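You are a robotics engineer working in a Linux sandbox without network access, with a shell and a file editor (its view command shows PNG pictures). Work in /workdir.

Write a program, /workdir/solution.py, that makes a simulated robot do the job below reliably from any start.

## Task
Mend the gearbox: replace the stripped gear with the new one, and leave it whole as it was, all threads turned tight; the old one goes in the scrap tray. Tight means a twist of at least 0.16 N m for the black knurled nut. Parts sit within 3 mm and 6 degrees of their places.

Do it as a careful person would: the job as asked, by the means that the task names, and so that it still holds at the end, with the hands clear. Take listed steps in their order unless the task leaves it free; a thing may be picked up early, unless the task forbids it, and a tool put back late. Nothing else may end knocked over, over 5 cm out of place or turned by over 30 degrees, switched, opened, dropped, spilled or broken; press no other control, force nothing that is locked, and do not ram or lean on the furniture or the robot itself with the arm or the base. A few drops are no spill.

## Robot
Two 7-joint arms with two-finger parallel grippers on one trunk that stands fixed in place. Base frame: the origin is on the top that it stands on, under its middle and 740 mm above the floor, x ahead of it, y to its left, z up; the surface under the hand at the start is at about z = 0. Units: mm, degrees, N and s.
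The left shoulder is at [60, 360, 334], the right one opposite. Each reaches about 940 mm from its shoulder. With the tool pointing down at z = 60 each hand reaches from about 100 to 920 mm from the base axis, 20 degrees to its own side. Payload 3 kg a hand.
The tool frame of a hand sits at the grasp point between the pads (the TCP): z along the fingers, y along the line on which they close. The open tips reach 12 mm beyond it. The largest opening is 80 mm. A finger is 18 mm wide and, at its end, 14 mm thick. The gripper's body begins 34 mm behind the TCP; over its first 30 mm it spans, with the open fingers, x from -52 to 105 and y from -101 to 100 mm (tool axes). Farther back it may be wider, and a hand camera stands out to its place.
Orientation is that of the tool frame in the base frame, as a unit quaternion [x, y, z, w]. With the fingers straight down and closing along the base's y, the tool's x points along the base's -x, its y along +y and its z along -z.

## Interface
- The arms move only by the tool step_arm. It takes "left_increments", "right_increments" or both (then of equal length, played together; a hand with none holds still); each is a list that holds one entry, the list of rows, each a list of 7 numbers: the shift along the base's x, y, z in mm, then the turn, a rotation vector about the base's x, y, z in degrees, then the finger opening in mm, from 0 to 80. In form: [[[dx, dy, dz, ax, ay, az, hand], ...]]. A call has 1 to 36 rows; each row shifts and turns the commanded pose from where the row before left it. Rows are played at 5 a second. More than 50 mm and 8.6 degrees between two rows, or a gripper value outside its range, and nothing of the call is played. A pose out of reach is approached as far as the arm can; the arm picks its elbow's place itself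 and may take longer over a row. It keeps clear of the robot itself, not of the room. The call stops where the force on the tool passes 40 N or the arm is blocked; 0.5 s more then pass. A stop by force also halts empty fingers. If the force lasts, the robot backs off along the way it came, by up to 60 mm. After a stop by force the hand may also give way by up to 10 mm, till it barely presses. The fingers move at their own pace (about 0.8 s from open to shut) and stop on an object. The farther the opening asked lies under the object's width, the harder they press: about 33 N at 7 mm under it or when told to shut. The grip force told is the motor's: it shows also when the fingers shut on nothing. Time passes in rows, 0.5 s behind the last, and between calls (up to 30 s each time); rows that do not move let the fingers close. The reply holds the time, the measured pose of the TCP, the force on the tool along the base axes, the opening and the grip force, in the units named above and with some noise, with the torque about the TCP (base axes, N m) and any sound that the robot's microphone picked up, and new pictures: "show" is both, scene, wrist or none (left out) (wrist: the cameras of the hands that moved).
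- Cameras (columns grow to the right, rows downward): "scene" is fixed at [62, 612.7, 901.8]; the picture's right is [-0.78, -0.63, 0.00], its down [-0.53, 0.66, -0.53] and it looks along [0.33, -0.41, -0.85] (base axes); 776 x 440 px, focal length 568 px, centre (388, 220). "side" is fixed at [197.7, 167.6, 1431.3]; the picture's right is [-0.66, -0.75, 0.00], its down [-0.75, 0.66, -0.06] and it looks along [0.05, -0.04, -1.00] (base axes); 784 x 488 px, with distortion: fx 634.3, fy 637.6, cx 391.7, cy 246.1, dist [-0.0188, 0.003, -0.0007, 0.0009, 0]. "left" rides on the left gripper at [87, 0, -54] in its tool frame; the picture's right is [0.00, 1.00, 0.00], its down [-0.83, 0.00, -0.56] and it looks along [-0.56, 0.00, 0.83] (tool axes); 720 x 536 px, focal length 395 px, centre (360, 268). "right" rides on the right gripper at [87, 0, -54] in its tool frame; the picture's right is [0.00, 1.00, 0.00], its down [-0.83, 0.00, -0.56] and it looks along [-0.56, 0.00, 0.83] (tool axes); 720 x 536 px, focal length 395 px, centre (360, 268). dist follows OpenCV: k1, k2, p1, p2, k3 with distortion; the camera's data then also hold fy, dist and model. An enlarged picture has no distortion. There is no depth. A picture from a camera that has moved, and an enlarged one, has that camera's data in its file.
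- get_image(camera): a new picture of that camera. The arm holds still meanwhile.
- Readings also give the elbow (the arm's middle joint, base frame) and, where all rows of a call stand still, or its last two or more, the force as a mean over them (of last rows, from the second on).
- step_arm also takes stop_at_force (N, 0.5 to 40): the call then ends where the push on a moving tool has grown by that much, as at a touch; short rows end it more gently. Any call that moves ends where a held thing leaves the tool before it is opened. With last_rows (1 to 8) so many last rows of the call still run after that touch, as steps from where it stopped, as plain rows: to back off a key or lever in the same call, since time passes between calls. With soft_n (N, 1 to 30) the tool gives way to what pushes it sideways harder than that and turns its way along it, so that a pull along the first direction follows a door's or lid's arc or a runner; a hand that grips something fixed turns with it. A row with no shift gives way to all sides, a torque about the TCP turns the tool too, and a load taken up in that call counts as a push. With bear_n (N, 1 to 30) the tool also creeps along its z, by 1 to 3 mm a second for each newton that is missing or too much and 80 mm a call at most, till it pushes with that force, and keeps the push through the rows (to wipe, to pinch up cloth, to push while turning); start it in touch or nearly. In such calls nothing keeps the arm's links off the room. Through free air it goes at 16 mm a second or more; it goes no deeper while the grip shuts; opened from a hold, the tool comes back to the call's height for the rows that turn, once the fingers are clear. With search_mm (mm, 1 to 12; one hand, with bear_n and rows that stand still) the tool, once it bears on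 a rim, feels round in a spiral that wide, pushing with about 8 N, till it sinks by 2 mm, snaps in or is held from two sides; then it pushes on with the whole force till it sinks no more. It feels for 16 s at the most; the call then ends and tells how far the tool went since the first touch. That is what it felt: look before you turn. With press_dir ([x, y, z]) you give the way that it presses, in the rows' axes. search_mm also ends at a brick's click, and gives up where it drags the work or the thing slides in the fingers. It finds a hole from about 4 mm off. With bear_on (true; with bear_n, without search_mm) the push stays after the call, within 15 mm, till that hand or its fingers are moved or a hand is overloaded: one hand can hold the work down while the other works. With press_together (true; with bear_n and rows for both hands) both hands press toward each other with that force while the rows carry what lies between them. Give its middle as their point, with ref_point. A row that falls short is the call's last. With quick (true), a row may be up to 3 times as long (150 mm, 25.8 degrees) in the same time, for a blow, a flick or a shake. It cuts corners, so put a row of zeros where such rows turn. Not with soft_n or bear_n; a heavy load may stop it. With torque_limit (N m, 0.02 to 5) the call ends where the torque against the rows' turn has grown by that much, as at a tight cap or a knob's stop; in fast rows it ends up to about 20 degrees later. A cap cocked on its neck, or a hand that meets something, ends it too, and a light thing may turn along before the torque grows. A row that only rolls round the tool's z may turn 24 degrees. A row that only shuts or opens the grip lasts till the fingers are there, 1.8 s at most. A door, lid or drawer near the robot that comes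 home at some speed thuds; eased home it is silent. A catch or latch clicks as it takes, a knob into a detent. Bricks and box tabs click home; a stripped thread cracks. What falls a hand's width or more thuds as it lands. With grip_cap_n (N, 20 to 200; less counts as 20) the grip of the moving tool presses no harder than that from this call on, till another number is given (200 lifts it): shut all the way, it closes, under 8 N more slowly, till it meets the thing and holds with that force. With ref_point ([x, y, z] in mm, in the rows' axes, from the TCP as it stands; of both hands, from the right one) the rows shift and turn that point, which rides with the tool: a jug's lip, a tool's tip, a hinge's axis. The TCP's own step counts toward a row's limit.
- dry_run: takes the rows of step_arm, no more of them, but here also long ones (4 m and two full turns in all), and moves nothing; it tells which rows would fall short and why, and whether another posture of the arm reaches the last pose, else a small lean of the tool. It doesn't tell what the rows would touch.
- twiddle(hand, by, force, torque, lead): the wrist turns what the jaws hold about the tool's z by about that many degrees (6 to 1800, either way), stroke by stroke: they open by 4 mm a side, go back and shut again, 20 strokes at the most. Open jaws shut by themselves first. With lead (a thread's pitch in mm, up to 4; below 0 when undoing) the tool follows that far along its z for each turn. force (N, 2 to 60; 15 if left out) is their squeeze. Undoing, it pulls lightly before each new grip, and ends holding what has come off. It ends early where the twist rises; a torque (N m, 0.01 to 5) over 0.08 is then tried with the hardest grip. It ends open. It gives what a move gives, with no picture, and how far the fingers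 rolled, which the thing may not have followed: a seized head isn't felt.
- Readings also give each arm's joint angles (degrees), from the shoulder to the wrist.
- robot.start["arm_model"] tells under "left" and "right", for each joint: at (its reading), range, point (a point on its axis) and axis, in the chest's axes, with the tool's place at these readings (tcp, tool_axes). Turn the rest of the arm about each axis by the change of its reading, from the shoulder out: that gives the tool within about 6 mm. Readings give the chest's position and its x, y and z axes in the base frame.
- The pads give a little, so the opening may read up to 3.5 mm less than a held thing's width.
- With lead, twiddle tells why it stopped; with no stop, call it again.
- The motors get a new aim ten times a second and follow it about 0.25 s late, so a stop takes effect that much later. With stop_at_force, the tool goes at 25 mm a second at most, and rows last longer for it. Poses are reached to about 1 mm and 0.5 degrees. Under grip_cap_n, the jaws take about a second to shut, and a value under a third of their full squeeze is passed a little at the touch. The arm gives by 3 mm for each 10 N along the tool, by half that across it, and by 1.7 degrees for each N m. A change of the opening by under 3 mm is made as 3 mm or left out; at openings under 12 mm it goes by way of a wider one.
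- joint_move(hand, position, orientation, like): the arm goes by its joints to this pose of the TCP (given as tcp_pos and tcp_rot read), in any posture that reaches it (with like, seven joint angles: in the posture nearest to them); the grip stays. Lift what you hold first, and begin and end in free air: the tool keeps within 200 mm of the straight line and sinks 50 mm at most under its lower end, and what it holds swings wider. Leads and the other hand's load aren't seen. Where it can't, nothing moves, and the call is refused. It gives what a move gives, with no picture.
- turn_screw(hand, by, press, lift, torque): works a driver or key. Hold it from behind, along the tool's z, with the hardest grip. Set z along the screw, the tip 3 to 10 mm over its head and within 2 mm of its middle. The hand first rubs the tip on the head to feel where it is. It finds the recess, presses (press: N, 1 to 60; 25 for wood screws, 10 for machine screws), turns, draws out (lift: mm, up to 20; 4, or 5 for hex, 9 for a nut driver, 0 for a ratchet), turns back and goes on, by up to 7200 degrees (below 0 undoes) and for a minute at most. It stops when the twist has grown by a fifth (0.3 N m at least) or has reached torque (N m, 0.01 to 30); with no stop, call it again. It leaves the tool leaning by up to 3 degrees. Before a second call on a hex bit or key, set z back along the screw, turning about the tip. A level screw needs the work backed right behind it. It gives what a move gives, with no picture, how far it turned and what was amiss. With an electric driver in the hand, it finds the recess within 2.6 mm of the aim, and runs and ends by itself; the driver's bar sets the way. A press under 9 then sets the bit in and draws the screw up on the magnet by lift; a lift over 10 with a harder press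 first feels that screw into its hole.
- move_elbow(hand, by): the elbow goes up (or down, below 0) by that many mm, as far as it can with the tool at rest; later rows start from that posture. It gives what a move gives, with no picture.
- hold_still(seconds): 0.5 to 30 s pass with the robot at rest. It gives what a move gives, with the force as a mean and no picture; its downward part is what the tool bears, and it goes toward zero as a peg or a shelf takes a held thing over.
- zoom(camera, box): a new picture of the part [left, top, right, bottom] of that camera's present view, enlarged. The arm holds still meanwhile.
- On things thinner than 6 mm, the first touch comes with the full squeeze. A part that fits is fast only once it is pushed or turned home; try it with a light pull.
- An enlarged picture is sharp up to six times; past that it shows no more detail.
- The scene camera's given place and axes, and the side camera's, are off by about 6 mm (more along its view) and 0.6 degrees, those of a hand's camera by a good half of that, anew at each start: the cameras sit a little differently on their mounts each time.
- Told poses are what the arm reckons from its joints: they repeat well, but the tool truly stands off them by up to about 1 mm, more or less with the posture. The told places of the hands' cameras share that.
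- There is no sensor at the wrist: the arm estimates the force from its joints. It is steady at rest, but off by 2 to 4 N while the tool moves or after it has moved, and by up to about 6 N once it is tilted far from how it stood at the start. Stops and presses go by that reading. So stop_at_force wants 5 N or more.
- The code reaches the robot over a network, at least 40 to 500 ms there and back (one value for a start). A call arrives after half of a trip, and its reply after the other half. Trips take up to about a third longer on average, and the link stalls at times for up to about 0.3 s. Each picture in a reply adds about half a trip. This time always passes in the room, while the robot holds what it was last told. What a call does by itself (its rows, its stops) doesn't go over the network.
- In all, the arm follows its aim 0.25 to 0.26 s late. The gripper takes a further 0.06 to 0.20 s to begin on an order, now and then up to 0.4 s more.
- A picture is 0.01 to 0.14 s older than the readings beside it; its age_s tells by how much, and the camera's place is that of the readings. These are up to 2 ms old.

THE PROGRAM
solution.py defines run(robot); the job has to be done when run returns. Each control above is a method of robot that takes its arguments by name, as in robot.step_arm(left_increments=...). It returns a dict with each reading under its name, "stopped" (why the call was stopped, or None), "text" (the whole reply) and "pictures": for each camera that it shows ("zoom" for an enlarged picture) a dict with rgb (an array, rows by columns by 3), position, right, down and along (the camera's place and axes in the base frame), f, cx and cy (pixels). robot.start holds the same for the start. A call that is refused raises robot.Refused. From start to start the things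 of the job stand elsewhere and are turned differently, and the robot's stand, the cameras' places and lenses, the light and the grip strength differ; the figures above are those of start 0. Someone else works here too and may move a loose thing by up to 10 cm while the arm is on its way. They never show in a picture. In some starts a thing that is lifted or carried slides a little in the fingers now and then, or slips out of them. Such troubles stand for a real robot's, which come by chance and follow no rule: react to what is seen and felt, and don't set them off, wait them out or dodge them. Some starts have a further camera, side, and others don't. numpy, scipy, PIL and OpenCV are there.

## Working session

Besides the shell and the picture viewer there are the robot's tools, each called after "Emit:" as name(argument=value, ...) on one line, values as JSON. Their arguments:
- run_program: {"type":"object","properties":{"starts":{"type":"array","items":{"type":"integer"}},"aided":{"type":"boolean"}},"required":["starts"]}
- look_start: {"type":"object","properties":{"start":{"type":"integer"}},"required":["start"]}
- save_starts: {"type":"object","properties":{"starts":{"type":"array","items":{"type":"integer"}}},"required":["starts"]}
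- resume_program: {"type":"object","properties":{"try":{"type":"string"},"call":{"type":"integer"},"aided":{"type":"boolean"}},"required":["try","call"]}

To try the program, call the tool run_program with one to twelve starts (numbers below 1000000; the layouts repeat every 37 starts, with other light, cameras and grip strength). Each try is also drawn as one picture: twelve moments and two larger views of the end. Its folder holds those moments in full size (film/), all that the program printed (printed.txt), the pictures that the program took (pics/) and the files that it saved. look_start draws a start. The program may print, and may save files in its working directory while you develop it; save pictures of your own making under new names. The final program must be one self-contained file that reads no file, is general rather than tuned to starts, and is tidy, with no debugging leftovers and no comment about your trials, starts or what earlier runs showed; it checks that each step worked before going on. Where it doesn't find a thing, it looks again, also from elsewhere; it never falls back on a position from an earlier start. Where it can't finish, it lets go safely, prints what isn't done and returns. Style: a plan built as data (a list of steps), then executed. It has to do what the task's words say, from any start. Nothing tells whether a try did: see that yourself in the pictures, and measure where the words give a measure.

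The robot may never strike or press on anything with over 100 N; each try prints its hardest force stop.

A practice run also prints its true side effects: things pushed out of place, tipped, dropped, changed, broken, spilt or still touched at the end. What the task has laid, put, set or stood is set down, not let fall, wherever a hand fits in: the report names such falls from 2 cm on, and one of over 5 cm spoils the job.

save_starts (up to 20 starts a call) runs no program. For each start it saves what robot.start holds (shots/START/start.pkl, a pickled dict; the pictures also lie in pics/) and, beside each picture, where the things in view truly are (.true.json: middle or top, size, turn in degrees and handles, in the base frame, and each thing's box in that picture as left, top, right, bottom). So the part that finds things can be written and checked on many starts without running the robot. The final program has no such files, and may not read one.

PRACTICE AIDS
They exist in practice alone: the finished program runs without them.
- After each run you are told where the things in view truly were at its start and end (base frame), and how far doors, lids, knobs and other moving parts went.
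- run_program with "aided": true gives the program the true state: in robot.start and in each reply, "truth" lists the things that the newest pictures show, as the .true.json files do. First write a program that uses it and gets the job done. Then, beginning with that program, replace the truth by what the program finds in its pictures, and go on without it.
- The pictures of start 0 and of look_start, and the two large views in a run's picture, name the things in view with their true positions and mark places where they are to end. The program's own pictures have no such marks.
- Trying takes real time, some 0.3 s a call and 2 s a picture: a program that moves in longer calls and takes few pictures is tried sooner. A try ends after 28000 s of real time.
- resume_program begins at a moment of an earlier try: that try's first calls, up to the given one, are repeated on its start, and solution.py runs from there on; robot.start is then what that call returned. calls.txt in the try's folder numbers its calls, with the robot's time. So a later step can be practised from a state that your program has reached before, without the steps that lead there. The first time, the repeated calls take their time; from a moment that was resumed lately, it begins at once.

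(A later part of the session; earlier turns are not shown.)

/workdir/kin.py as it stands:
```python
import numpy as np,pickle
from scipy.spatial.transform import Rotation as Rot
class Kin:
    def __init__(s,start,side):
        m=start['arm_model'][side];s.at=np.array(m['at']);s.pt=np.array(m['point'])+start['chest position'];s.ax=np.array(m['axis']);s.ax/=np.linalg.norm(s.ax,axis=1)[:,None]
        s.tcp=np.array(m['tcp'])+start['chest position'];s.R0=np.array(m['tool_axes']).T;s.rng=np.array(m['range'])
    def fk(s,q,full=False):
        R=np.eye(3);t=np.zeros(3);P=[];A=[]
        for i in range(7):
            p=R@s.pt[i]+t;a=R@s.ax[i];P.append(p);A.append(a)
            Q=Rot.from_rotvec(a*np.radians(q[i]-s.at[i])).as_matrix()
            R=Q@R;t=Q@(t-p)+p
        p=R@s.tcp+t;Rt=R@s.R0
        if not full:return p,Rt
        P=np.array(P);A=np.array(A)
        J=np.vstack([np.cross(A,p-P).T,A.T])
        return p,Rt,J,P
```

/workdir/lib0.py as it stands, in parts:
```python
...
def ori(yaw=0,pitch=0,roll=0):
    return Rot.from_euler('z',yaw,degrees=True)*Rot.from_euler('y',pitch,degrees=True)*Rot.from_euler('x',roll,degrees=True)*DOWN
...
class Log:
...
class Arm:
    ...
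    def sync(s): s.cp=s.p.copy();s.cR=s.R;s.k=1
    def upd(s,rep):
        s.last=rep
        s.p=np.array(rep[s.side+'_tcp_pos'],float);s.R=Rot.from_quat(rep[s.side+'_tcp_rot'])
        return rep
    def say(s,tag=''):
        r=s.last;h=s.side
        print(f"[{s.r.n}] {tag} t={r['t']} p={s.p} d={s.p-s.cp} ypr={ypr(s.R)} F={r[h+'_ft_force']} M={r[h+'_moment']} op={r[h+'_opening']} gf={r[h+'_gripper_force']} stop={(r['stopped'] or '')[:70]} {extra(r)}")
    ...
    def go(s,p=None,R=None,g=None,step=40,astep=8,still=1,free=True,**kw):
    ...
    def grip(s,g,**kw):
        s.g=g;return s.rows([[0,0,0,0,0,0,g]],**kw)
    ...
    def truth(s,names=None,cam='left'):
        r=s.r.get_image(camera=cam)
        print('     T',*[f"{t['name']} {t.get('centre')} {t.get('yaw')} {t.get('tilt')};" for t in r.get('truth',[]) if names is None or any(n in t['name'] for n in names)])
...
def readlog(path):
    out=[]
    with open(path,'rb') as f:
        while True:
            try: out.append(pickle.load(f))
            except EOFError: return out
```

```bash
cd /workdir; python3 - <<'E'
from lib0 import *
L=readlog('runs/014_start1/log.pkl')
r=L[0][2];print({k:v for k,v in r.items() if k.startswith('right')})
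print([ (t['name'],t.get('centre'),t.get('tilt')) for t in r.get('truth',[])])
for run in ['012','013']:
  L=readlog(f'runs/{run}_start1/log.pkl')
  for i,(n,kw,r) in enumerate(L):
    t=[(t['centre'],t['yaw']) for t in r.get('truth',[]) if 'nut' in t['name']]
    if t: print(run,i,t)
E
ls runs/014_start1/pics runs/015_start1/pics
```

```text
{'right_tcp_pos': [298.1, 81.5, 193.5], 'right_tcp_rot': [-0.6, 0.8, -0.002, 0.002], 'right_ft_force': [-1.4, -2.6, -1.3], 'right_moment': [0.28, -0.13, 0.1], 'right_opening': 61.6, 'right_gripper_force': 0.1, 'right_joint angles': [-52.8, -9.8, 114.9, 136.1, 13.3, 40.3, -21.6], 'right_elbow': [66.0, -245.0, 640.1]}
[('gearbox frame', [307.0, 27.0, 72.0], 0), ('blue gear', [319.0, 70.0, 85.0], 0), ('new gear', [228.0, 283.0, 21.0], 0), ('green gear', [330.0, 260.0, 21.0], 0), ('yellow output gear', [329.0, 330.0, 27.0], 0), ('clear gear cover', [420.0, 281.0, 16.0], 0), ('black knurled nut', [339.0, -182.0, 20.0], 0), ('stripped gear', [384.0, -241.0, 35.0], 27), ('scrap', None, None), ('gearbox repair kit board', [337.0, 24.0, 6.0], 0), ('gearbox repair leaflet', [595.0, 18.0, 133.0], 0), ('teal t-shirt', [323.0, 527.0, 45.0], None), ('scrap tray', [397.0, -269.0, 25.0], 0)]
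012 0 [([338.0, -182.0, 20.0], 20.0), ([285.0, -52.0, 132.0], -105.0)]
012 1 [([338.0, -182.0, 20.0], 20.0), ([285.0, -52.0, 132.0], -105.0)]
012 2 [([338.0, -182.0, 20.0], 20.0), ([285.0, -52.0, 132.0], -105.0)]
012 3 [([338.0, -182.0, 20.0], 20.0), ([285.0, -53.0, 132.0], -105.0)]
012 4 [([338.0, -182.0, 20.0], 20.0), ([285.0, -53.0, 132.0], 105.0)]
012 5 [([338.0, -182.0, 20.0], 20.0), ([285.0, -53.0, 133.0], -45.0)]
012 6 [([338.0, -182.0, 20.0], 20.0), ([285.0, -53.0, 134.0], 165.0)]
012 7 [([338.0, -182.0, 20.0], 20.0), ([285.0, -53.0, 134.0], 14.0)]
012 8 [([338.0, -182.0, 20.0], 20.0), ([285.0, -53.0, 135.0], -136.0)]
012 9 [([338.0, -182.0, 20.0], 20.0), ([285.0, -53.0, 135.0], 75.0)]
012 10 [([338.0, -182.0, 20.0], 20.0), ([285.0, -53.0, 136.0], -75.0)]
012 11 [([339.0, -182.0, 20.0], 20.0), ([285.0, -53.0, 136.0], 135.0)]
012 12 [([339.0, -182.0, 20.0], 20.0), ([285.0, -53.0, 137.0], -16.0)]
012 13 [([339.0, -182.0, 20.0], 20.0), ([285.0, -53.0, 138.0], -165.0)]
012 14 [([339.0, -182.0, 20.0], 20.0), ([286.0, -53.0, 138.0], 45.0)]
012 15 [([339.0, -182.0, 20.0], 20.0), ([286.0, -53.0, 139.0], 45.0)]
012 16 [([339.0, -182.0, 20.0], 20.0), ([286.0, -53.0, 139.0], 45.0)]
012 17 [([339.0, -182.0, 20.0], 20.0), ([286.0, -53.0, 138.0], 45.0)]
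012 18 [([339.0, -182.0, 20.0], 20.0), ([285.0, -53.0, 139.0], -106.0)]
012 19 [([339.0, -182.0, 20.0], 20.0), ([285.0, -53.0, 140.0], -106.0)]
012 20 [([339.0, -182.0, 20.0], 20.0), ([285.0, -53.0, 140.0], -106.0)]
012 21 [([339.0, -182.0, 20.0], 20.0), ([285.0, -53.0, 156.0], -106.0)]
012 22 [([339.0, -182.0, 20.0], 20.0), ([285.0, -53.0, 156.0], -106.0)]
012 23 [([339.0, -182.0, 20.0], 20.0), ([285.0, -53.0, 177.0], -106.0)]
012 24 [([339.0, -182.0, 20.0], 20.0), ([399.0, -160.0, 20.0], 71.0)]
013 0 [([339.0, -182.0, 20.0], 20.0), ([399.0, -160.0, 177.0], 119.0)]
013 1 [([339.0, -182.0, 20.0], 20.0), ([381.0, -125.0, 20.0], 117.0)]
013 2 [([339.0, -182.0, 20.0], 20.0)]
013 3 [([339.0, -182.0, 20.0], 20.0)]
013 4 [([339.0, -182.0, 20.0], 20.0)]
013 5 [([339.0, -182.0, 20.0], 20.0)]
013 6 [([339.0, -182.0, 20.0], 20.0)]
013 7 [([339.0, -182.0, 20.0], 20.0)]
013 8 [([339.0, -182.0, 20.0], 20.0)]
013 9 [([339.0, -182.0, 20.0], 20.0)]
013 10 [([339.0, -182.0, 20.0], 20.0)]
013 11 [([339.0, -182.0, 20.0], 20.0)]
013 12 [([339.0, -182.0, 20.0], 20.0)]
013 13 [([339.0, -182.0, 20.0], 20.0)]
013 14 [([339.0, -182.0, 20.0], 20.0)]
013 15 [([339.0, -182.0, 20.0], 20.0)]
013 16 [([339.0, -182.0, 20.0], 20.0)]
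013 17 [([339.0, -182.0, 20.0], 20.0)]
013 18 [([339.0, -182.0, 20.0], 20.0)]
013 19 [([339.0, -182.0, 20.0], 20.0), ([381.0, -125.0, 20.0], 117.0)]
013 20 [([339.0, -182.0, 20.0], 20.0), ([381.0, -125.0, 20.0], 117.0)]
013 21 [([339.0, -182.0, 20.0], 20.0), ([381.0, -125.0, 20.0], 117.0)]
013 22 [([339.0, -182.0, 20.0], 20.0), ([381.0, -125.0, 20.0], 117.0)]
013 23 [([339.0, -182.0, 20.0], 20.0), ([381.0, -125.0, 20.0], 117.0)]
013 24 [([339.0, -182.0, 20.0], 20.0), ([381.0, -125.0, 20.0], 117.0)]
013 25 [([339.0, -182.0, 20.0], 20.0), ([381.0, -125.0, 20.0], 117.0)]
013 26 [([339.0, -182.0, 20.0], 20.0), ([381.0, -125.0, 20.0], 117.0)]
013 27 [([339.0, -182.0, 20.0], 20.0), ([381.0, -125.0, 20.0], 117.0)]
013 28 [([339.0, -182.0, 20.0], 20.0), ([381.0, -125.0, 20.0], 117.0)]
013 29 [([339.0, -182.0, 20.0], 20.0), ([381.0, -125.0, 20.0], 117.0)]
013 30 [([339.0, -182.0, 20.0], 20.0), ([381.0, -125.0, 20.0], 117.0)]
013 31 [([339.0, -182.0, 20.0], 20.0), ([381.0, -125.0, 20.0], 117.0)]
013 32 [([339.0, -182.0, 20.0], 20.0), ([381.0, -125.0, 20.0], 117.0)]
013 33 [([339.0, -182.0, 20.0], 20.0)]
013 34 [([339.0, -182.0, 20.0], 20.0)]
013 35 [([339.0, -182.0, 20.0], 20.0)]
013 36 [([339.0, -182.0, 20.0], 20.0)]
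013 37 [([339.0, -182.0, 20.0], 20.0)]
013 38 [([339.0, -182.0, 20.0], 20.0)]
013 39 [([339.0, -182.0, 20.0], 20.0)]
013 40 [([339.0, -182.0, 20.0], 20.0)]
013 41 [([339.0, -182.0, 20.0], 20.0)]
013 42 [([339.0, -182.0, 20.0], 20.0)]
013 43 [([339.0, -182.0, 20.0], 20.0)]
013 44 [([339.0, -182.0, 20.0], 20.0)]
013 45 [([339.0, -182.0, 20.0], 20.0)]
013 46 [([339.0, -182.0, 20.0], 20.0)]
013 47 [([339.0, -182.0, 20.0], 20.0)]
013 48 [([339.0, -182.0, 20.0], 20.0)]
013 49 [([339.0, -182.0, 20.0], 20.0)]
013 50 [([339.0, -182.0, 20.0], 20.0)]
013 51 [([339.0, -182.0, 20.0], 20.0)]
013 52 [([339.0, -182.0, 20.0], 20.0)]
013 53 [([339.0, -182.0, 20.0], 20.0)]
013 54 [([339.0, -182.0, 20.0], 20.0)]
013 55 [([339.0, -182.0, 20.0], 20.0)]
013 56 [([339.0, -182.0, 20.0], 20.0)]
013 57 [([339.0, -182.0, 20.0], 20.0)]
013 58 [([339.0, -182.0, 20.0], 20.0)]
013 59 [([339.0, -182.0, 20.0], 20.0)]
013 60 [([339.0, -182.0, 20.0], 20.0)]
013 61 [([339.0, -182.0, 20.0], 20.0)]
013 62 [([339.0, -182.0, 20.0], 20.0)]
013 63 [([339.0, -182.0, 20.0], 20.0)]
013 64 [([339.0, -182.0, 20.0], 20.0)]
013 65 [([339.0, -182.0, 20.0], 20.0)]
013 66 [([339.0, -182.0, 20.0], 20.0)]
013 67 [([339.0, -182.0, 20.0], 20.0), ([381.0, -125.0, 20.0], 117.0)]
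013 68 [([339.0, -182.0, 20.0], 20.0), ([381.0, -125.0, 20.0], 117.0)]
013 69 [([339.0, -182.0, 20.0], 20.0), ([381.0, -125.0, 20.0], 117.0)]
013 70 [([339.0, -182.0, 20.0], 20.0)]
runs/014_start1/pics:
199_right.json
199_right.png

runs/015_start1/pics:
188_right.json
188_right.png
```

```bash
cd /workdir; cat > truth.py <<'E'
import json,glob,numpy as np
def things(s):
    out={}
    for f in glob.glob(f'/workdir/shots/{s}/pics/*.true.json'):
        for t in json.load(open(f))['things']: out.setdefault(t['name'],t)
    return out
E
python3 - <<'E'
from truth import *
R=np.array([60,-360]);Lf=np.array([60,360])
n=lambda v:int(np.linalg.norm(v))
for s in range(37):
    T=things(s);g=T['gearbox frame'];c=np.array(g['centre'][:2]);a=np.radians(g['yaw']);u=np.array([np.cos(a),np.sin(a)])
    tr=np.array(T['scrap tray']['centre'][:2]) if 'scrap tray' in T else np.array(T['scrap']['top'][:2]);ng=np.array(T['new gear']['centre'][:2]);b=T['gearbox repair kit board']
    print(s,'gb',c,g['yaw'],'R',n(c+83*u-R),n(c-83*u-R),'L',n(c+83*u-Lf),n(c-83*u-Lf),'| tray',tr,n(tr-R),n(tr-Lf),'| new',ng,n(ng-R),n(ng-Lf),'| board',b['centre'][:2],b['yaw'])
E
```

```text
0 gb [377. 104.] -70.0 R 517 614 L 480 339 | tray [ 416. -145.] 415 617 | new [242. 415.] 796 190 | board [350.0, 150.0] -90.0
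1 gb [308.  27.] -106.0 R 380 539 L 470 370 | tray [ 403. -270.] 354 717 | new [228. 283.] 664 184 | board [337.0, 24.0] -90.0Traceback (most recent call last):
  File "<stdin>", line 6, in <module>
KeyError: 'gearbox repair kit board'
```

```bash
cd /workdir; python3 - <<'E'
from truth import *
R=np.array([60,-360]);Lf=np.array([60,360])
n=lambda v:int(np.linalg.norm(v))
for s in range(37):
    T=things(s);g=T['gearbox frame'];c=np.array(g['centre'][:2]);a=np.radians(g['yaw']);u=np.array([np.cos(a),np.sin(a)])
    tr=np.array(T['scrap tray']['centre'][:2]) if 'scrap tray' in T else np.array(T['scrap']['top'][:2]);ng=np.array(T['new gear']['centre'][:2]);b=T.get('gearbox repair kit board',{'centre':[0,0],'yaw':0})
    print(s,'gb',c,g['yaw'],'R',n(c+83*u-R),n(c-83*u-R),'L',n(c+83*u-Lf),n(c-83*u-Lf),'| tray',tr,n(tr-R),n(tr-Lf),'| new',ng,n(ng-R),n(ng-Lf),'| board',b['centre'][:2],b['yaw'])
E
```

```text
0 gb [377. 104.] -70.0 R 517 614 L 480 339 | tray [ 416. -145.] 415 617 | new [242. 415.] 796 190 | board [350.0, 150.0] -90.0
1 gb [308.  27.] -106.0 R 380 539 L 470 370 | tray [ 403. -270.] 354 717 | new [228. 283.] 664 184 | board [337.0, 24.0] -90.0
2 gb [353.  57.] -51.0 R 493 538 L 504 338 | tray [ 415. -181.] 397 647 | new [249. 271.] 658 208 | board [0, 0] 0
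3 gb [393. 172.] -88.0 R 560 697 L 431 346 | tray [ 375. -291.] 322 723 | new [236. -24.] 379 422 | board [325.0, 7.0] -93.0
4 gb [332.  46.] -85.0 R 427 555 L 485 351 | tray [ 409. -284.] 357 732 | new [222.  41.] 432 357 | board [346.0, 12.0] -90.0
5 gb [326. -30.] -50.0 R 415 447 L 554 389 | tray [ 397. -248.] 355 695 | new [224. 288.] 668 179 | board [328.0, 46.0] -89.0
6 gb [367.  56.] -81.0 R 462 578 L 501 368 | tray [ 418. -267.] 369 722 | new [253. 254.] 643 220 | board [344.0, 26.0] -88.0
7 gb [352.  38.] -114.0 R 412 575 L 474 408 | tray [ 420. -183.] 401 651 | new [236. 234.] 619 216 | board [0, 0] 0
8 gb [384. -78.] -87.0 R 383 485 L 615 477 | tray [ 399. -285.] 347 728 | new [265.  60.] 467 363 | board [0, 0] 0
9 gb [303.  13.] -106.0 R 366 525 L 480 376 | tray [ 416. -242.] 375 699 | new [258. 287.] 676 211 | board [338.0, 49.0] -87.0
10 gb [273.  21.] -94.0 R 363 512 L 469 336 | tray [ 398. -254.] 354 700 | new [272. 178.] 578 279 | board [328.0, 40.0] -89.0
11 gb [332. -61.] -61.0 R 385 437 L 584 418 | tray [ 412. -265.] 364 717 | new [226. 273.] 654 187 | board [0, 0] 0
12 gb [327. -66.] -55.0 R 387 423 L 585 419 | tray [ 414. -307.] 357 755 | new [257. 119.] 517 311 | board [0, 0] 0
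13 gb [ 315. -100.] -120.0 R 284 445 L 573 488 | tray [ 373. -340.] 313 766 | new [276. 227.] 625 253 | board [319.0, -43.0] -92.0
14 gb [330.  25.] -109.0 R 391 550 L 479 392 | tray [ 393. -166.] 385 622 | new [239. 353.] 735 179 | board [0, 0] 0
15 gb [366.  34.] -98.0 R 428 572 L 503 400 | tray [ 409. -273.] 359 722 | new [225. 226.] 608 212 | board [0, 0] 0
16 gb [308. -36.] -87.0 R 349 474 L 541 396 | tray [ 363. -257.] 320 687 | new [236. 315.] 697 181 | board [0, 0] 0
17 gb [364. 119.] -81.0 R 508 631 L 452 331 | tray [ 362. -313.] 305 737 | new [227. 226.] 609 214 | board [312.0, -15.0] -93.0
18 gb [363. 135.] -91.0 R 510 653 L 431 335 | tray [ 413. -326.] 354 771 | new [255.  96.] 495 328 | board [331.0, -36.0] -87.0
19 gb [348. -72.] -68.0 R 382 446 L 600 438 | tray [ 370. -275.] 321 706 | new [231. 274.] 656 191 | board [324.0, 23.0] -94.0
20 gb [338. 100.] -98.0 R 462 614 L 433 339 | tray [ 392. -141.] 397 601 | new [221. 134.] 519 277 | board [0, 0] 0
21 gb [304. 106.] -88.0 R 455 599 L 417 295 | tray [ 407. -229.] 370 683 | new [302. 297.] 700 250 | board [0, 0] 0
22 gb [315.  12.] -94.0 R 381 524 L 497 371 | tray [ 408. -187.] 388 648 | new [254. 323.] 710 197 | board [337.0, 107.0] -89.0
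23 gb [348.  86.] -82.0 R 471 596 L 465 336 | tray [ 417. -234.] 378 693 | new [240.  51.] 448 357 | board [353.0, 61.0] -90.0
24 gb [ 339. -102.] -138.0 R 297 463 L 561 530 | tray [ 405. -296.] 350 741 | new [225. 227.] 609 211 | board [342.0, -1.0] -90.0
25 gb [349.  78.] -82.0 R 465 589 L 472 341 | tray [ 387. -178.] 374 629 | new [233. 207.] 592 230 | board [0, 0] 0
26 gb [309. -59.] -73.0 R 351 441 L 568 407 | tray [ 392. -349.] 332 782 | new [236. 209.] 595 231 | board [0, 0] 0
27 gb [338.  50.] -114.0 R 413 577 L 456 389 | tray [ 400. -197.] 377 652 | new [228. 249.] 631 201 | board [330.0, 97.0] -89.0
28 gb [344. -14.] -131.0 R 364 530 L 493 459 | tray [ 396. -272.] 347 715 | new [237. 275.] 659 196 | board [329.0, 22.0] -90.0
29 gb [324.  31.] -109.0 R 392 552 L 471 383 | tray [ 397. -246.] 355 693 | new [283. 337.] 731 224 | board [334.0, 49.0] -90.0
30 gb [411.  37.] -87.0 R 474 591 L 539 421 | tray [ 412. -165.] 402 632 | new [223. 185.] 568 239 | board [0, 0] 0
31 gb [306. -22.] -78.0 R 367 477 L 532 377 | tray [ 388. -337.] 328 770 | new [228. 211.] 595 224 | board [0, 0] 0
32 gb [362. 139.] -100.0 R 506 661 L 417 345 | tray [ 378. -184.] 363 630 | new [230. 182.] 568 246 | board [0, 0] 0
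33 gb [369. -70.] -96.0 R 365 489 L 594 470 | tray [ 376. -286.] 324 719 | new [232. 279.] 661 190 | board [0, 0] 0
34 gb [374.  93.] -96.0 R 480 625 L 464 371 | tray [ 364. -183.] 351 622 | new [234. 115.] 505 300 | board [0, 0] 0
35 gb [386. 145.] -88.0 R 535 670 L 443 349 | tray [ 418. -144.] 418 618 | new [221. 207.] 589 222 | board [341.0, 149.0] -88.0
36 gb [254. 101.] -95.0 R 421 579 L 389 267 | tray [ 380. -196.] 359 641 | new [249. 367.] 751 189 | board [0, 0] 0
```

```bash
cd /workdir; cat >> kin.py <<'E'
    def natural(s,p,R,j3=0.):
        R=R.as_matrix() if hasattr(R,'as_matrix') else R
        sh=s.pt[0];az=np.degrees(np.arctan2(p[1]-sh[1],p[0]-sh[0]));yaw=np.degrees(np.arctan2(-R[1,0],-R[0,0]))
        q=np.array([az,15,j3,125,0,40,(az-yaw+45+180)%360-180-45.])
        idx=[0,1,3,4,5,6]
        for i in range(60):
            pp,RR,J,_=s.fk(q,True)
            e=np.r_[p-pp,300*Rot.from_matrix(R@RR.T).as_rotvec()];J=J[:,idx].copy();J[3:]*=300
            d=np.linalg.solve(J.T@J+4*np.eye(6),J.T@e);d*=min(1,.3/max(1e-9,abs(d).max()));q[idx]+=np.degrees(d)
            if np.linalg.norm(e)<.05:break
        return q,np.linalg.norm(e)
E
cat >> lib0.py <<'E'
from kin import Kin
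def jm(s,p,R,start):
    K=Kin(start,s.side);q,e=K.natural(np.array(p,float),R)
    t=s.last['t']
    s.upd(s.r.joint_move(hand=s.side,position=[float(v) for v in p],orientation=[float(v) for v in R.as_quat()],like=[float(v) for v in q]))
    s.cp=np.array(p,float);s.cR=R;s.k=1
    s.say('jm %.1fs like %s got %s'%(s.last['t']-t,q.round(0),s.last[s.side+'_joint angles']))
Arm.jm=jm
E
cat > solution.py <<'E'
import sys;sys.path.insert(0,'/workdir')
from lib0 import *
def run(robot):
    robot=Log(robot);T0=time.time()
    S=pickle.load(open('/workdir/shots/1/start.pkl','rb'))
    A=Arm(robot,'right');A.g=0
    c=np.array([307.3,27.0,0.]);a=-105.3;u=np.array([np.cos(np.radians(a)),np.sin(np.radians(a)),0]);v=np.array([-u[1],u[0],0])
    P=lambda x,z,y=0:c+u*x+v*y+[0,0,z]
    R=ori(a+180);Z=np.array([0,0,1.])
    A.go(P(-15,230));A.jm(P(-15,230),R,S);A.jm([403,-270,200],ori(90),S)
    A.go([403,-270,37]);print(A.last['right_joint angles']);A.go([403,-270,25],step=2,stop_at_force=5,free=False);A.grip(58);A.go([403,-270,200]);print(A.last['right_joint angles'])
    A.jm([300,0,250],ori(100),S)
    for y in (68,104,140,176):
        try: A.jm([228,283,190],ori(y),S);A.go([228,283,70],g=62);A.go([228,283,25.5],stop_at_force=8);break
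        except Exception as e: print(y,str(e)[:200]);A.sync();A.go(A.cp*[1,1,0]+190*Z)
    A.grip(0,show='wrist');A.say('new')
    A.go([228,283,200]);A.jm(P(-15,200),R,S);A.go(P(-15,142));A.truth(['new','frame'],'right')
    A.go(P(-15,94),step=2,stop_at_force=6,free=False);A.say('in phase');A.truth(['new','frame','blue'],'right')
    A.go(P(-15,112),step=2,free=False);A.go(None,ori(a+186));A.go(P(-15,94),step=1,stop_at_force=6,free=False);A.say('6 off');A.truth(['new','frame','blue'],'right')
    A.go(P(-15,112),step=2,free=False);A.go(None,ori(a+180))
    for dx,dy in[(1,0),(0,1.6),(-2.2,0)]:
        A.go(P(-15,142),step=4,free=False);A.go(P(-15+dx,142,dy),free=False);A.say('over')
        A.go(P(-15+dx,120,dy),step=1,stop_at_force=6,free=False);A.say('off %s %s'%(dx,dy));A.truth(['new','frame'],'right')
    A.go(P(-15,142),step=4,free=False)
    print('real',time.time()-T0)
E
```

```text
(no output)
```

Emit:
resume_program(try="013_start1", call=149, aided=true)

```text
start 1: the program crashed; ended at 385 s after 18 calls; force stops 0; side effects: none; picture: runs/016_start1/film.png
truly, at the start (base frame, mm): gearbox frame middle [308.0, 27.0, 72.0], turned -106.0 degrees; blue gear middle [321.0, 70.0, 85.0], turned -106.0 degrees; new gear middle [228.0, 283.0, 21.0], turned -112.0 degrees; green gear middle [304.0, 13.0, 103.0], turned -106.0 degrees; yellow output gear middle [296.0, -16.0, 119.0], turned -106.0 degrees; clear gear cover middle [308.0, 27.0, 120.0], turned -106.0 degrees; black knurled nut middle [332.0, 107.0, 132.0], turned -106.0 degrees; black knurled nut middle [285.0, -53.0, 132.0], turned -106.0 degrees; stripped gear middle [313.0, 41.0, 94.0], turned -106.0 degrees; scrap top [403.0, -270.0, 16.0], turned -90.0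 degrees; gearbox repair leaflet middle [595.0, 18.0, 133.0], turned -91.0 degrees; scrap tray middle [403.0, -270.0, 25.0], turned -90.0 degrees; teal t-shirt middle [323.0, 527.0, 45.0], its own corners (two of the hem, then the upper outer ends) [[333.0, 521.0, 55.0], [339.0, 612.0, 1.0], [344.0, 543.0, 1.0], [203.0, 565.0, 1.0]], the middle of its top edge [288.0, 543.0, 4.0], 13% lying open; gearbox repair kit board middle [337.0, 24.0, 6.0], turned -90.0 degrees
truly, at the end (base frame, mm): gearbox frame middle [307.0, 27.0, 72.0], turned -105.0 degrees; blue gear middle [319.0, 70.0, 85.0], turned -105.0 degrees; new gear middle [228.0, 283.0, 21.0], turned -112.0 degrees; green gear middle [330.0, 260.0, 21.0], turned -90.0 degrees; yellow output gear middle [329.0, 330.0, 27.0], turned -92.0 degrees; clear gear cover middle [420.0, 281.0, 16.0], turned -90.0 degrees; black knurled nut middle [339.0, -182.0, 20.0], turned 20.0 degrees; black knurled nut middle [381.0, -125.0, 20.0], turned 117.0 degrees; stripped gear middle [402.0, -270.0, 25.0], turned -90.0 degrees; scrap top [403.0, -271.0, 16.0], turned -90.0 degrees; gearbox repair kit board middle [337.0, 24.0, 6.0], turned -90.0 degrees; teal t-shirt middle [323.0, 527.0, 45.0], its own corners (two of the hem, then the upper outer ends) [[333.0, 521.0, 55.0], [339.0, 612.0, 1.0], [344.0, 543.0, 1.0], [203.0, 565.0, 1.0]], the middle of its top edge [288.0, 543.0, 4.0], 13% lying open; gearbox repair leaflet middle [595.0, 18.0, 133.0], turned -91.0 degrees
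[2] jm 3.1s like [ 58.  -4.   0. 140.   0.  44. -17.] got [53.9, -4.3, 4.0, 140.2, 0.6, 44.1, -17.3] t=362.0 p=[311.1  41.  230.1] d=[-0.16 -0.47  0.1 ] ypr=[74.79 -0.07  0.09] F=[-1.1, 0.4, 0.7] M=[0.01, -0.14, -0.02] op=46.8 gf=28.9 stop= 
[3] jm 2.4s like [ 15. -21.   0. 163.   0.  38. -75.] got [15.3, -20.8, -0.6, 162.9, -0.5, 37.7, -74.5] t=364.4 p=[ 402.6 -270.   199.9] d=[-0.4  0.  -0.1] ypr=[89.6  -0.   -0.16] F=[-0.9, 1.5, -0.9] M=[-0.05, -0.14, -0.02] op=46.8 gf=28.7 stop= 
[15.2, 13.9, -0.2, 161.8, 0.8, 4.5, -75.9]
[15.0, -20.8, -0.3, 162.8, -0.2, 38.1, -75.1]
[8] jm 2.2s like [ 56. -13.   0. 146.   0.  47. -44.] got [54.5, -13.1, 1.9, 146.4, 0.4, 46.6, -43.9] t=374.2 p=[299.6   0.7 250. ] d=[-0.4  0.7  0. ] ypr=[100.14   0.1   -0.23] F=[-0.3, -1.6, -0.5] M=[0.13, 0.12, 0.11] op=57.7 gf=0.2 stop= 
68 it found no way there; nothing moved
104 it found no way there; nothing moved
140 it found no way there; nothing moved
176 it found no way there; nothing moved
[13] new t=382.4 p=[300.6  -0.6 190.3] d=[ 0.2 -0.3  0.3] ypr=[99.98 -0.07 -0.09] F=[-2.1, -0.1, -0.3] M=[0.11, -0.04, 0.11] op=0.0 gf=20.0 stop= 
[14] REACH t=385.2 p=[233.7 259.9 199.2] d=[  5.7 -23.1  -0.8] ypr=[99.98  0.09 -0.07] F=[-0.7, -0.7, -1.7] M=[0.14, -0.17, 0.0] op=0.0 gf=19.8 stop= right hand out of reach, approached as far as the arm can: row 8 (row 8: the arm would meet the other arm; short by 24.0 mm and 0.0 degrees)
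Traceback (most recent call last):
  File "solution.py", line 17, in run
    A.go([228,283,200]);A.jm(P(-15,200),R,S);A.go(P(-15,142));A.truth(['new','frame'],'right')
    ~~~~^^^^^^^^^^^^^^^
  File "/workdir/lib0.py", line 51, in go
    rep=s.rows(rows,**kw)
  File "/workdir/lib0.py", line 34, in rows
    if 'out of reach' in rep['text']: s.say('REACH');raise RuntimeError('reach')
                                                     ^^^^^^^^^^^^^^^^^^^^^^^^^^^
RuntimeError: reach
```

```bash
cd /workdir; python3 - <<'E'
from kin import *
from lib0 import ori
np.set_printoptions(precision=1,suppress=True,linewidth=160)
S=pickle.load(open('shots/1/start.pkl','rb'))
print(S['arm_model']['left'])
K=Kin(S,'left')
for q in ([25,-30,-100,125,-30,70,0],[-70,-20,0,130,0,70,0],[-60,-20,0,130,0,70,0],[0,-30,-90,125,-30,70,0]):
    p,R,J,P=K.fk(np.array(q,float),True);print(q,p,R[:,2],P[3],P[5])
E
```

```text
{'at': [6.42, -18.67, 3.95, 139.25, 1.47, 59.39, 9.43], 'range': [[-164.0, 164.0], [-99.0, 99.0], [-164.0, 164.0], [6.0, 174.0], [-164.0, 164.0], [-33.0, 179.0], [-209.0, 119.0]], 'point': [[60.0, 360.0, 0.0], [60.0, 360.0, 0.0], [-40.5, 371.3, 299.4], [36.3, 356.9, 325.8], [403.4, 293.9, 201.2], [403.4, 293.9, 201.2], [490.3, 279.5, 94.2]], 'axis': [[0.0, 0.0, -1.0], [0.1118, 0.9937, 0.0], [0.3181, -0.0358, -0.9474], [0.1764, 0.9841, 0.0221], [-0.8491, 0.1408, 0.5092], [0.1635, 0.9865, 0.0], [0.0, 0.0, 1.0]], 'slides': [False, False, False, False, False, False, False], 'tcp': [490.3, 279.5, -5.8], 'tool_axes': [[-1.0, -0.0002, 0.0001], [-0.0002, 1.0, 0.0], [0.0, 0.0, -1.0]]}
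[25, -30, -100, 125, -30, 70, 0] [145.9 835.2 215.5] [-0.1 -0.3 -1. ] [-60.1 505.8 600.7] [110.4 819.5 437. ]
[-70, -20, 0, 130, 0, 70, 0] [212.8 779.8 398.5] [ 0.  0. -1.] [ 49.6 331.5 659.3] [182.6 697.  605.5]
[-60, -20, 0, 130, 0, 70, 0] [283.3 746.9 398.5] [ 0.  0. -1.] [ 44.8 333.7 659.3] [239.3 670.6 605.5]
[0, -30, -90, 125, -30, 70, 0] [  9.5 848.7 257.3] [ 0.  -0.2 -1. ] [-98.  442.7 607.9] [-21.6 804.5 475.6]
```

View /workdir/runs/016_start1/film.png

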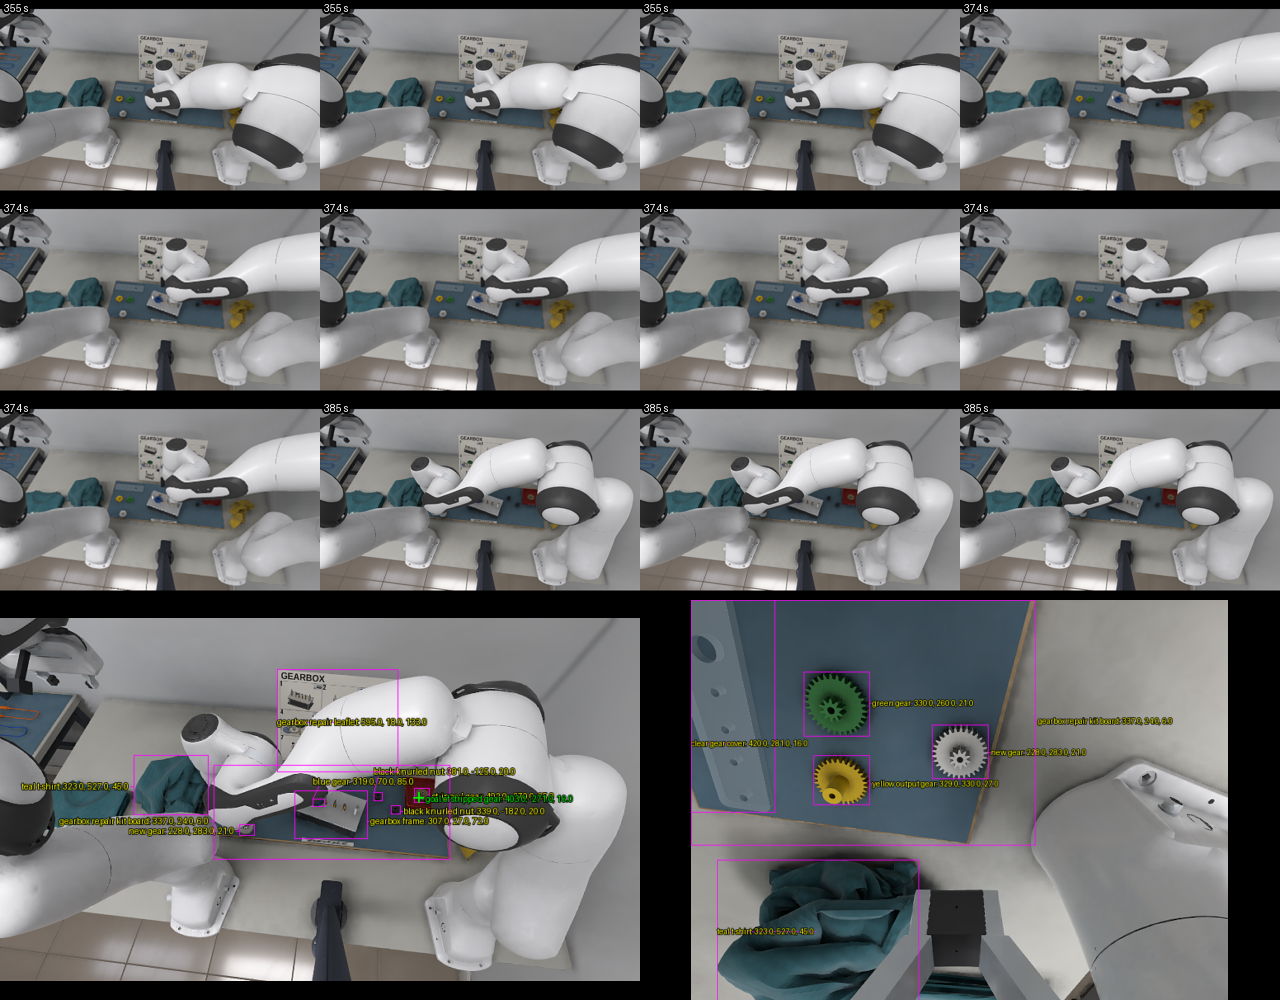

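```bash
cd /workdir
cat > solution.py <<'E'
import sys;sys.path.insert(0,'/workdir')
from lib0 import *
def run(robot):
    robot=Log(robot);T0=time.time()
    S=pickle.load(open('/workdir/shots/1/start.pkl','rb'))
    A=Arm(robot,'right');A.g=0
    c=np.array([307.3,27.0,0.]);a=-105.3;u=np.array([np.cos(np.radians(a)),np.sin(np.radians(a)),0]);v=np.array([-u[1],u[0],0])
    P=lambda x,z,y=0:c+u*x+v*y+[0,0,z]
    R=ori(a+180);Z=np.array([0,0,1.])
    A.go(P(-15,230));A.jm(P(-15,230),R,S);A.go(P(-15,142));A.truth(['strip','frame'],'right')
    A.go(P(-15,94),step=2,stop_at_force=6,free=False);A.say('in phase');A.truth(['strip','frame','blue'],'right')
    A.go(P(-15,112),step=2,free=False);A.go(None,ori(a+186));A.go(P(-15,94),step=1,stop_at_force=6,free=False);A.say('6 off');A.truth(['strip','frame','blue'],'right')
    A.go(P(-15,112),step=2,free=False);A.go(None,ori(a+183));A.go(P(-15,94),step=1,stop_at_force=6,free=False);A.say('3 off');A.truth(['strip','frame','blue'],'right')
    A.go(P(-15,112),step=2,free=False);A.go(None,ori(a+180))
    for dx,dy in[(1,0),(0,1.6),(-2.2,0),(0,-3)]:
        A.go(P(-15,142),step=4,free=False);A.go(P(-15+dx,142,dy),free=False);A.say('over')
        A.go(P(-15+dx,120,dy),step=1,stop_at_force=6,free=False);A.say('off %s %s'%(dx,dy));A.truth(['strip','frame'],'right')
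        A.go(A.cp*[1,1,0]+142*Z,step=4,free=False)
    print('real',time.time()-T0)
E
```

```text
(no output)
```

Emit:
resume_program(try="013_start1", call=149, aided=true)

```text
start 1: the program ran to its end; ended at 424 s after 36 calls; force stops 0; side effects: gm stripped is still touched; picture: runs/017_start1/film.png
truly, at the start (base frame, mm): gearbox frame middle [308.0, 27.0, 72.0], turned -106.0 degrees; blue gear middle [321.0, 70.0, 85.0], turned -106.0 degrees; new gear middle [228.0, 283.0, 21.0], turned -112.0 degrees; green gear middle [304.0, 13.0, 103.0], turned -106.0 degrees; yellow output gear middle [296.0, -16.0, 119.0], turned -106.0 degrees; clear gear cover middle [308.0, 27.0, 120.0], turned -106.0 degrees; black knurled nut middle [332.0, 107.0, 132.0], turned -106.0 degrees; black knurled nut middle [285.0, -53.0, 132.0], turned -106.0 degrees; stripped gear middle [313.0, 41.0, 94.0], turned -106.0 degrees; scrap top [403.0, -270.0, 16.0], turned -90.0 degrees; gearbox repair leaflet middle [595.0, 18.0, 133.0], turned -91.0 degrees; scrap tray middle [403.0, -270.0, 25.0], turned -90.0 degrees; teal t-shirt middle [323.0, 527.0, 45.0], its own corners (two of the hem, then the upper outer ends) [[333.0, 521.0, 55.0], [339.0, 612.0, 1.0], [344.0, 543.0, 1.0], [203.0, 565.0, 1.0]], the middle of its top edge [288.0, 543.0, 4.0], 13% lying open; gearbox repair kit board middle [337.0, 24.0, 6.0], turned -90.0 degrees
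truly, at the end (base frame, mm): gearbox frame middle [307.0, 27.0, 72.0], turned -105.0 degrees; blue gear middle [319.0, 70.0, 85.0], turned -107.0 degrees; new gear middle [228.0, 283.0, 21.0], turned -112.0 degrees; green gear middle [330.0, 260.0, 21.0], turned -90.0 degrees; yellow output gear middle [329.0, 330.0, 27.0], turned -92.0 degrees; clear gear cover middle [420.0, 281.0, 16.0], turned -90.0 degrees; black knurled nut middle [338.0, -182.0, 20.0], turned 20.0 degrees; black knurled nut middle [381.0, -125.0, 20.0], turned 117.0 degrees; stripped gear middle [307.0, 41.0, 138.0], turned -105.0 degrees; scrap top [403.0, -271.0, 16.0], turned -90.0 degrees; gearbox repair kit board middle [337.0, 24.0, 6.0], turned -90.0 degrees; gearbox repair leaflet middle [595.0, 18.0, 133.0], turned -91.0 degrees; scrap tray middle [403.0, -271.0, 25.0], turned -90.0 degrees; teal t-shirt middle [323.0, 527.0, 45.0], its own corners (two of the hem, then the upper outer ends) [[333.0, 521.0, 55.0], [339.0, 612.0, 1.0], [344.0, 543.0, 1.0], [203.0, 565.0, 1.0]], the middle of its top edge [288.0, 543.0, 4.0], 13% lying open
  41.9 106.6] d=[0. 0. 0.] ypr=[80.76 -0.07  0.09] F=[-1.1, -0.2, 1.3] M=[0.04, -0.03, 0.2] op=46.8 gf=29.0 stop=stopped in row 9 (right hand): the force on the tool changed by as muc 
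     T gearbox frame [307.0, 27.0, 72.0] -105.0 0; stripped gear [311.0, 41.0, 103.0] -99.0 0;
[13] 3 off t=384.8 p=[311.8  41.8  97.9] d=[0. 0. 0.] ypr=[77.91 -0.07  0.09] F=[-0.6, -0.1, 1.2] M=[0.2, 0.07, 0.01] op=46.8 gf=29.0 stop=stopped in row 16 (right hand): the force on the tool changed by as mu 
     T gearbox frame [307.0, 27.0, 72.0] -105.0 0; blue gear [319.0, 70.0, 85.0] -106.0 0; stripped gear [311.0, 41.0, 94.0] -102.0 0;
[18] over t=393.1 p=[310.5  40.4 141.9] d=[-0.49 -0.1  -0.1 ] ypr=[74.63  0.32 -0.04] F=[0.0, 2.1, -2.3] M=[-0.11, 0.03, 0.09] op=46.8 gf=28.3 stop= 
[19] off 1 0 t=397.6 p=[311.1  41.3 126.2] d=[0. 0. 0.] ypr=[74.63  0.14 -0.18] F=[0.1, 1.7, 1.3] M=[-0.04, -0.07, 0.01] op=46.8 gf=28.8 stop=stopped in row 18 (right hand): the force on the tool changed by as mu 
     T gearbox frame [307.0, 27.0, 72.0] -105.0 0; stripped gear [311.0, 41.0, 123.0] -105.0 0;
[23] over t=402.5 p=[311.9  40.  142.3] d=[-0.9  -1.05  0.3 ] ypr=[74.63  0.14 -0.18] F=[-0.8, 0.4, -2.1] M=[0.05, -0.08, 0.0] op=46.8 gf=28.7 stop= 
[24] off 0 1.6 t=405.8 p=[311.9  40.7 133.1] d=[0. 0. 0.] ypr=[74.63  0.14 -0.18] F=[-2.2, 1.1, 2.0] M=[-0.05, -0.12, 0.04] op=46.8 gf=29.1 stop=stopped in row 12 (right hand): the force on the tool changed by as mu 
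     T gearbox frame [307.0, 27.0, 72.0] -105.0 0; stripped gear [311.0, 40.0, 129.0] -105.0 0;
[28] over t=410.4 p=[312.1  43.6 141.8] d=[ 0.26  0.01 -0.2 ] ypr=[74.63  0.14 -0.18] F=[-0.7, 0.3, -1.1] M=[-0.02, -0.07, 0.07] op=46.8 gf=29.0 stop= 
[29] off -2.2 0 t=413.8 p=[312.4  43.8 133.4] d=[0. 0. 0.] ypr=[74.63  0.14 -0.18] F=[-0.7, 0.0, -0.4] M=[-0.13, 0.03, 0.2] op=46.8 gf=29.3 stop=stopped in row 12 (right hand): the force on the tool changed by as mu 
     T gearbox frame [307.0, 27.0, 72.0] -105.0 0; stripped gear [312.0, 43.0, 130.0] -105.0 1;
[33] over t=418.4 p=[307.7  41.8 141.6] d=[-0.66 -0.46 -0.4 ] ypr=[74.72  0.14 -0.18] F=[-0.4, 0.4, -1.6] M=[0.03, 0.12, 0.19] op=46.8 gf=28.4 stop= 
[34] off 0 -3 t=421.6 p=[308.4  41.8 133.4] d=[0. 0. 0.] ypr=[74.56  0.14 -0.18] F=[-1.5, 0.9, 0.9] M=[-0.15, -0.12, 0.17] op=46.8 gf=28.4 stop=stopped in row 11 (right hand): the force on the tool changed by as mu 
     T gearbox frame [307.0, 27.0, 72.0] -105.0 0; stripped gear [307.0, 41.0, 130.0] -105.0 1;
real 137.68256902694702
```

```bash
cd /workdir; head -8 runs/017_start1/printed.txt | cut -c1-250; ls runs/017_start1/pics; python3 - <<'E'
from PIL import Image
import glob
fs=sorted(glob.glob('runs/017_start1/pics/*.png'))
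ims=[Image.open(f).crop((210,250,510,500)).resize((600,500),Image.LANCZOS) for f in fs]
W=Image.new('RGB',(1800,500*((len(ims)+2)//3)))
for i,m in enumerate(ims):W.paste(m,(i%3*600,i//3*500))
W.save('v/a.png')
E
```

```text
[2] jm 3.1s like [ 58.  -4.   0. 140.   0.  44. -17.] got [53.9, -4.3, 4.0, 140.2, 0.6, 44.1, -17.3] t=362.0 p=[311.1  41.  230.1] d=[-0.16 -0.47  0.1 ] ypr=[74.79 -0.07  0.09] F=[-1.1, 0.4, 0.7] M=[0.01, -0.14, -0.02] op=46.8 gf=28.9 stop= 
     T gearbox frame [307.0, 27.0, 72.0] -105.0 0; stripped gear [310.0, 40.0, 139.0] -105.0 0;
[5] in phase t=370.2 p=[311.5  41.7  97.9] d=[0. 0. 0.] ypr=[74.79 -0.07  0.09] F=[-1.7, -0.3, 1.3] M=[0.07, -0.2, 0.26] op=46.8 gf=28.7 stop=stopped in row 26 (right hand): the force on the tool changed by as mu 
     T gearbox frame [307.0, 27.0, 72.0] -105.0 0; blue gear [319.0, 70.0, 85.0] -105.0 0; stripped gear [311.0, 41.0, 94.0] -105.0 0;
[9] 6 off t=377.3 p=[311.4  41.9 106.6] d=[0. 0. 0.] ypr=[80.76 -0.07  0.09] F=[-1.1, -0.2, 1.3] M=[0.04, -0.03, 0.2] op=46.8 gf=29.0 stop=stopped in row 9 (right hand): the force on the tool changed by as muc 
     T gearbox frame [307.0, 27.0, 72.0] -105.0 0; stripped gear [311.0, 41.0, 103.0] -99.0 0;
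[13] 3 off t=384.8 p=[311.8  41.8  97.9] d=[0. 0. 0.] ypr=[77.91 -0.07  0.09] F=[-0.6, -0.1, 1.2] M=[0.2, 0.07, 0.01] op=46.8 gf=29.0 stop=stopped in row 16 (right hand): the force on the tool changed by as mu 
     T gearbox frame [307.0, 27.0, 72.0] -105.0 0; blue gear [319.0, 70.0, 85.0] -106.0 0; stripped gear [311.0, 41.0, 94.0] -102.0 0;
192_right.json
192_right.png
194_right.json
194_right.png
199_right.json
199_right.png
203_right.json
203_right.png
210_right.json
210_right.png
215_right.json
215_right.png
220_right.json
220_right.png
226_right.json
226_right.png
```

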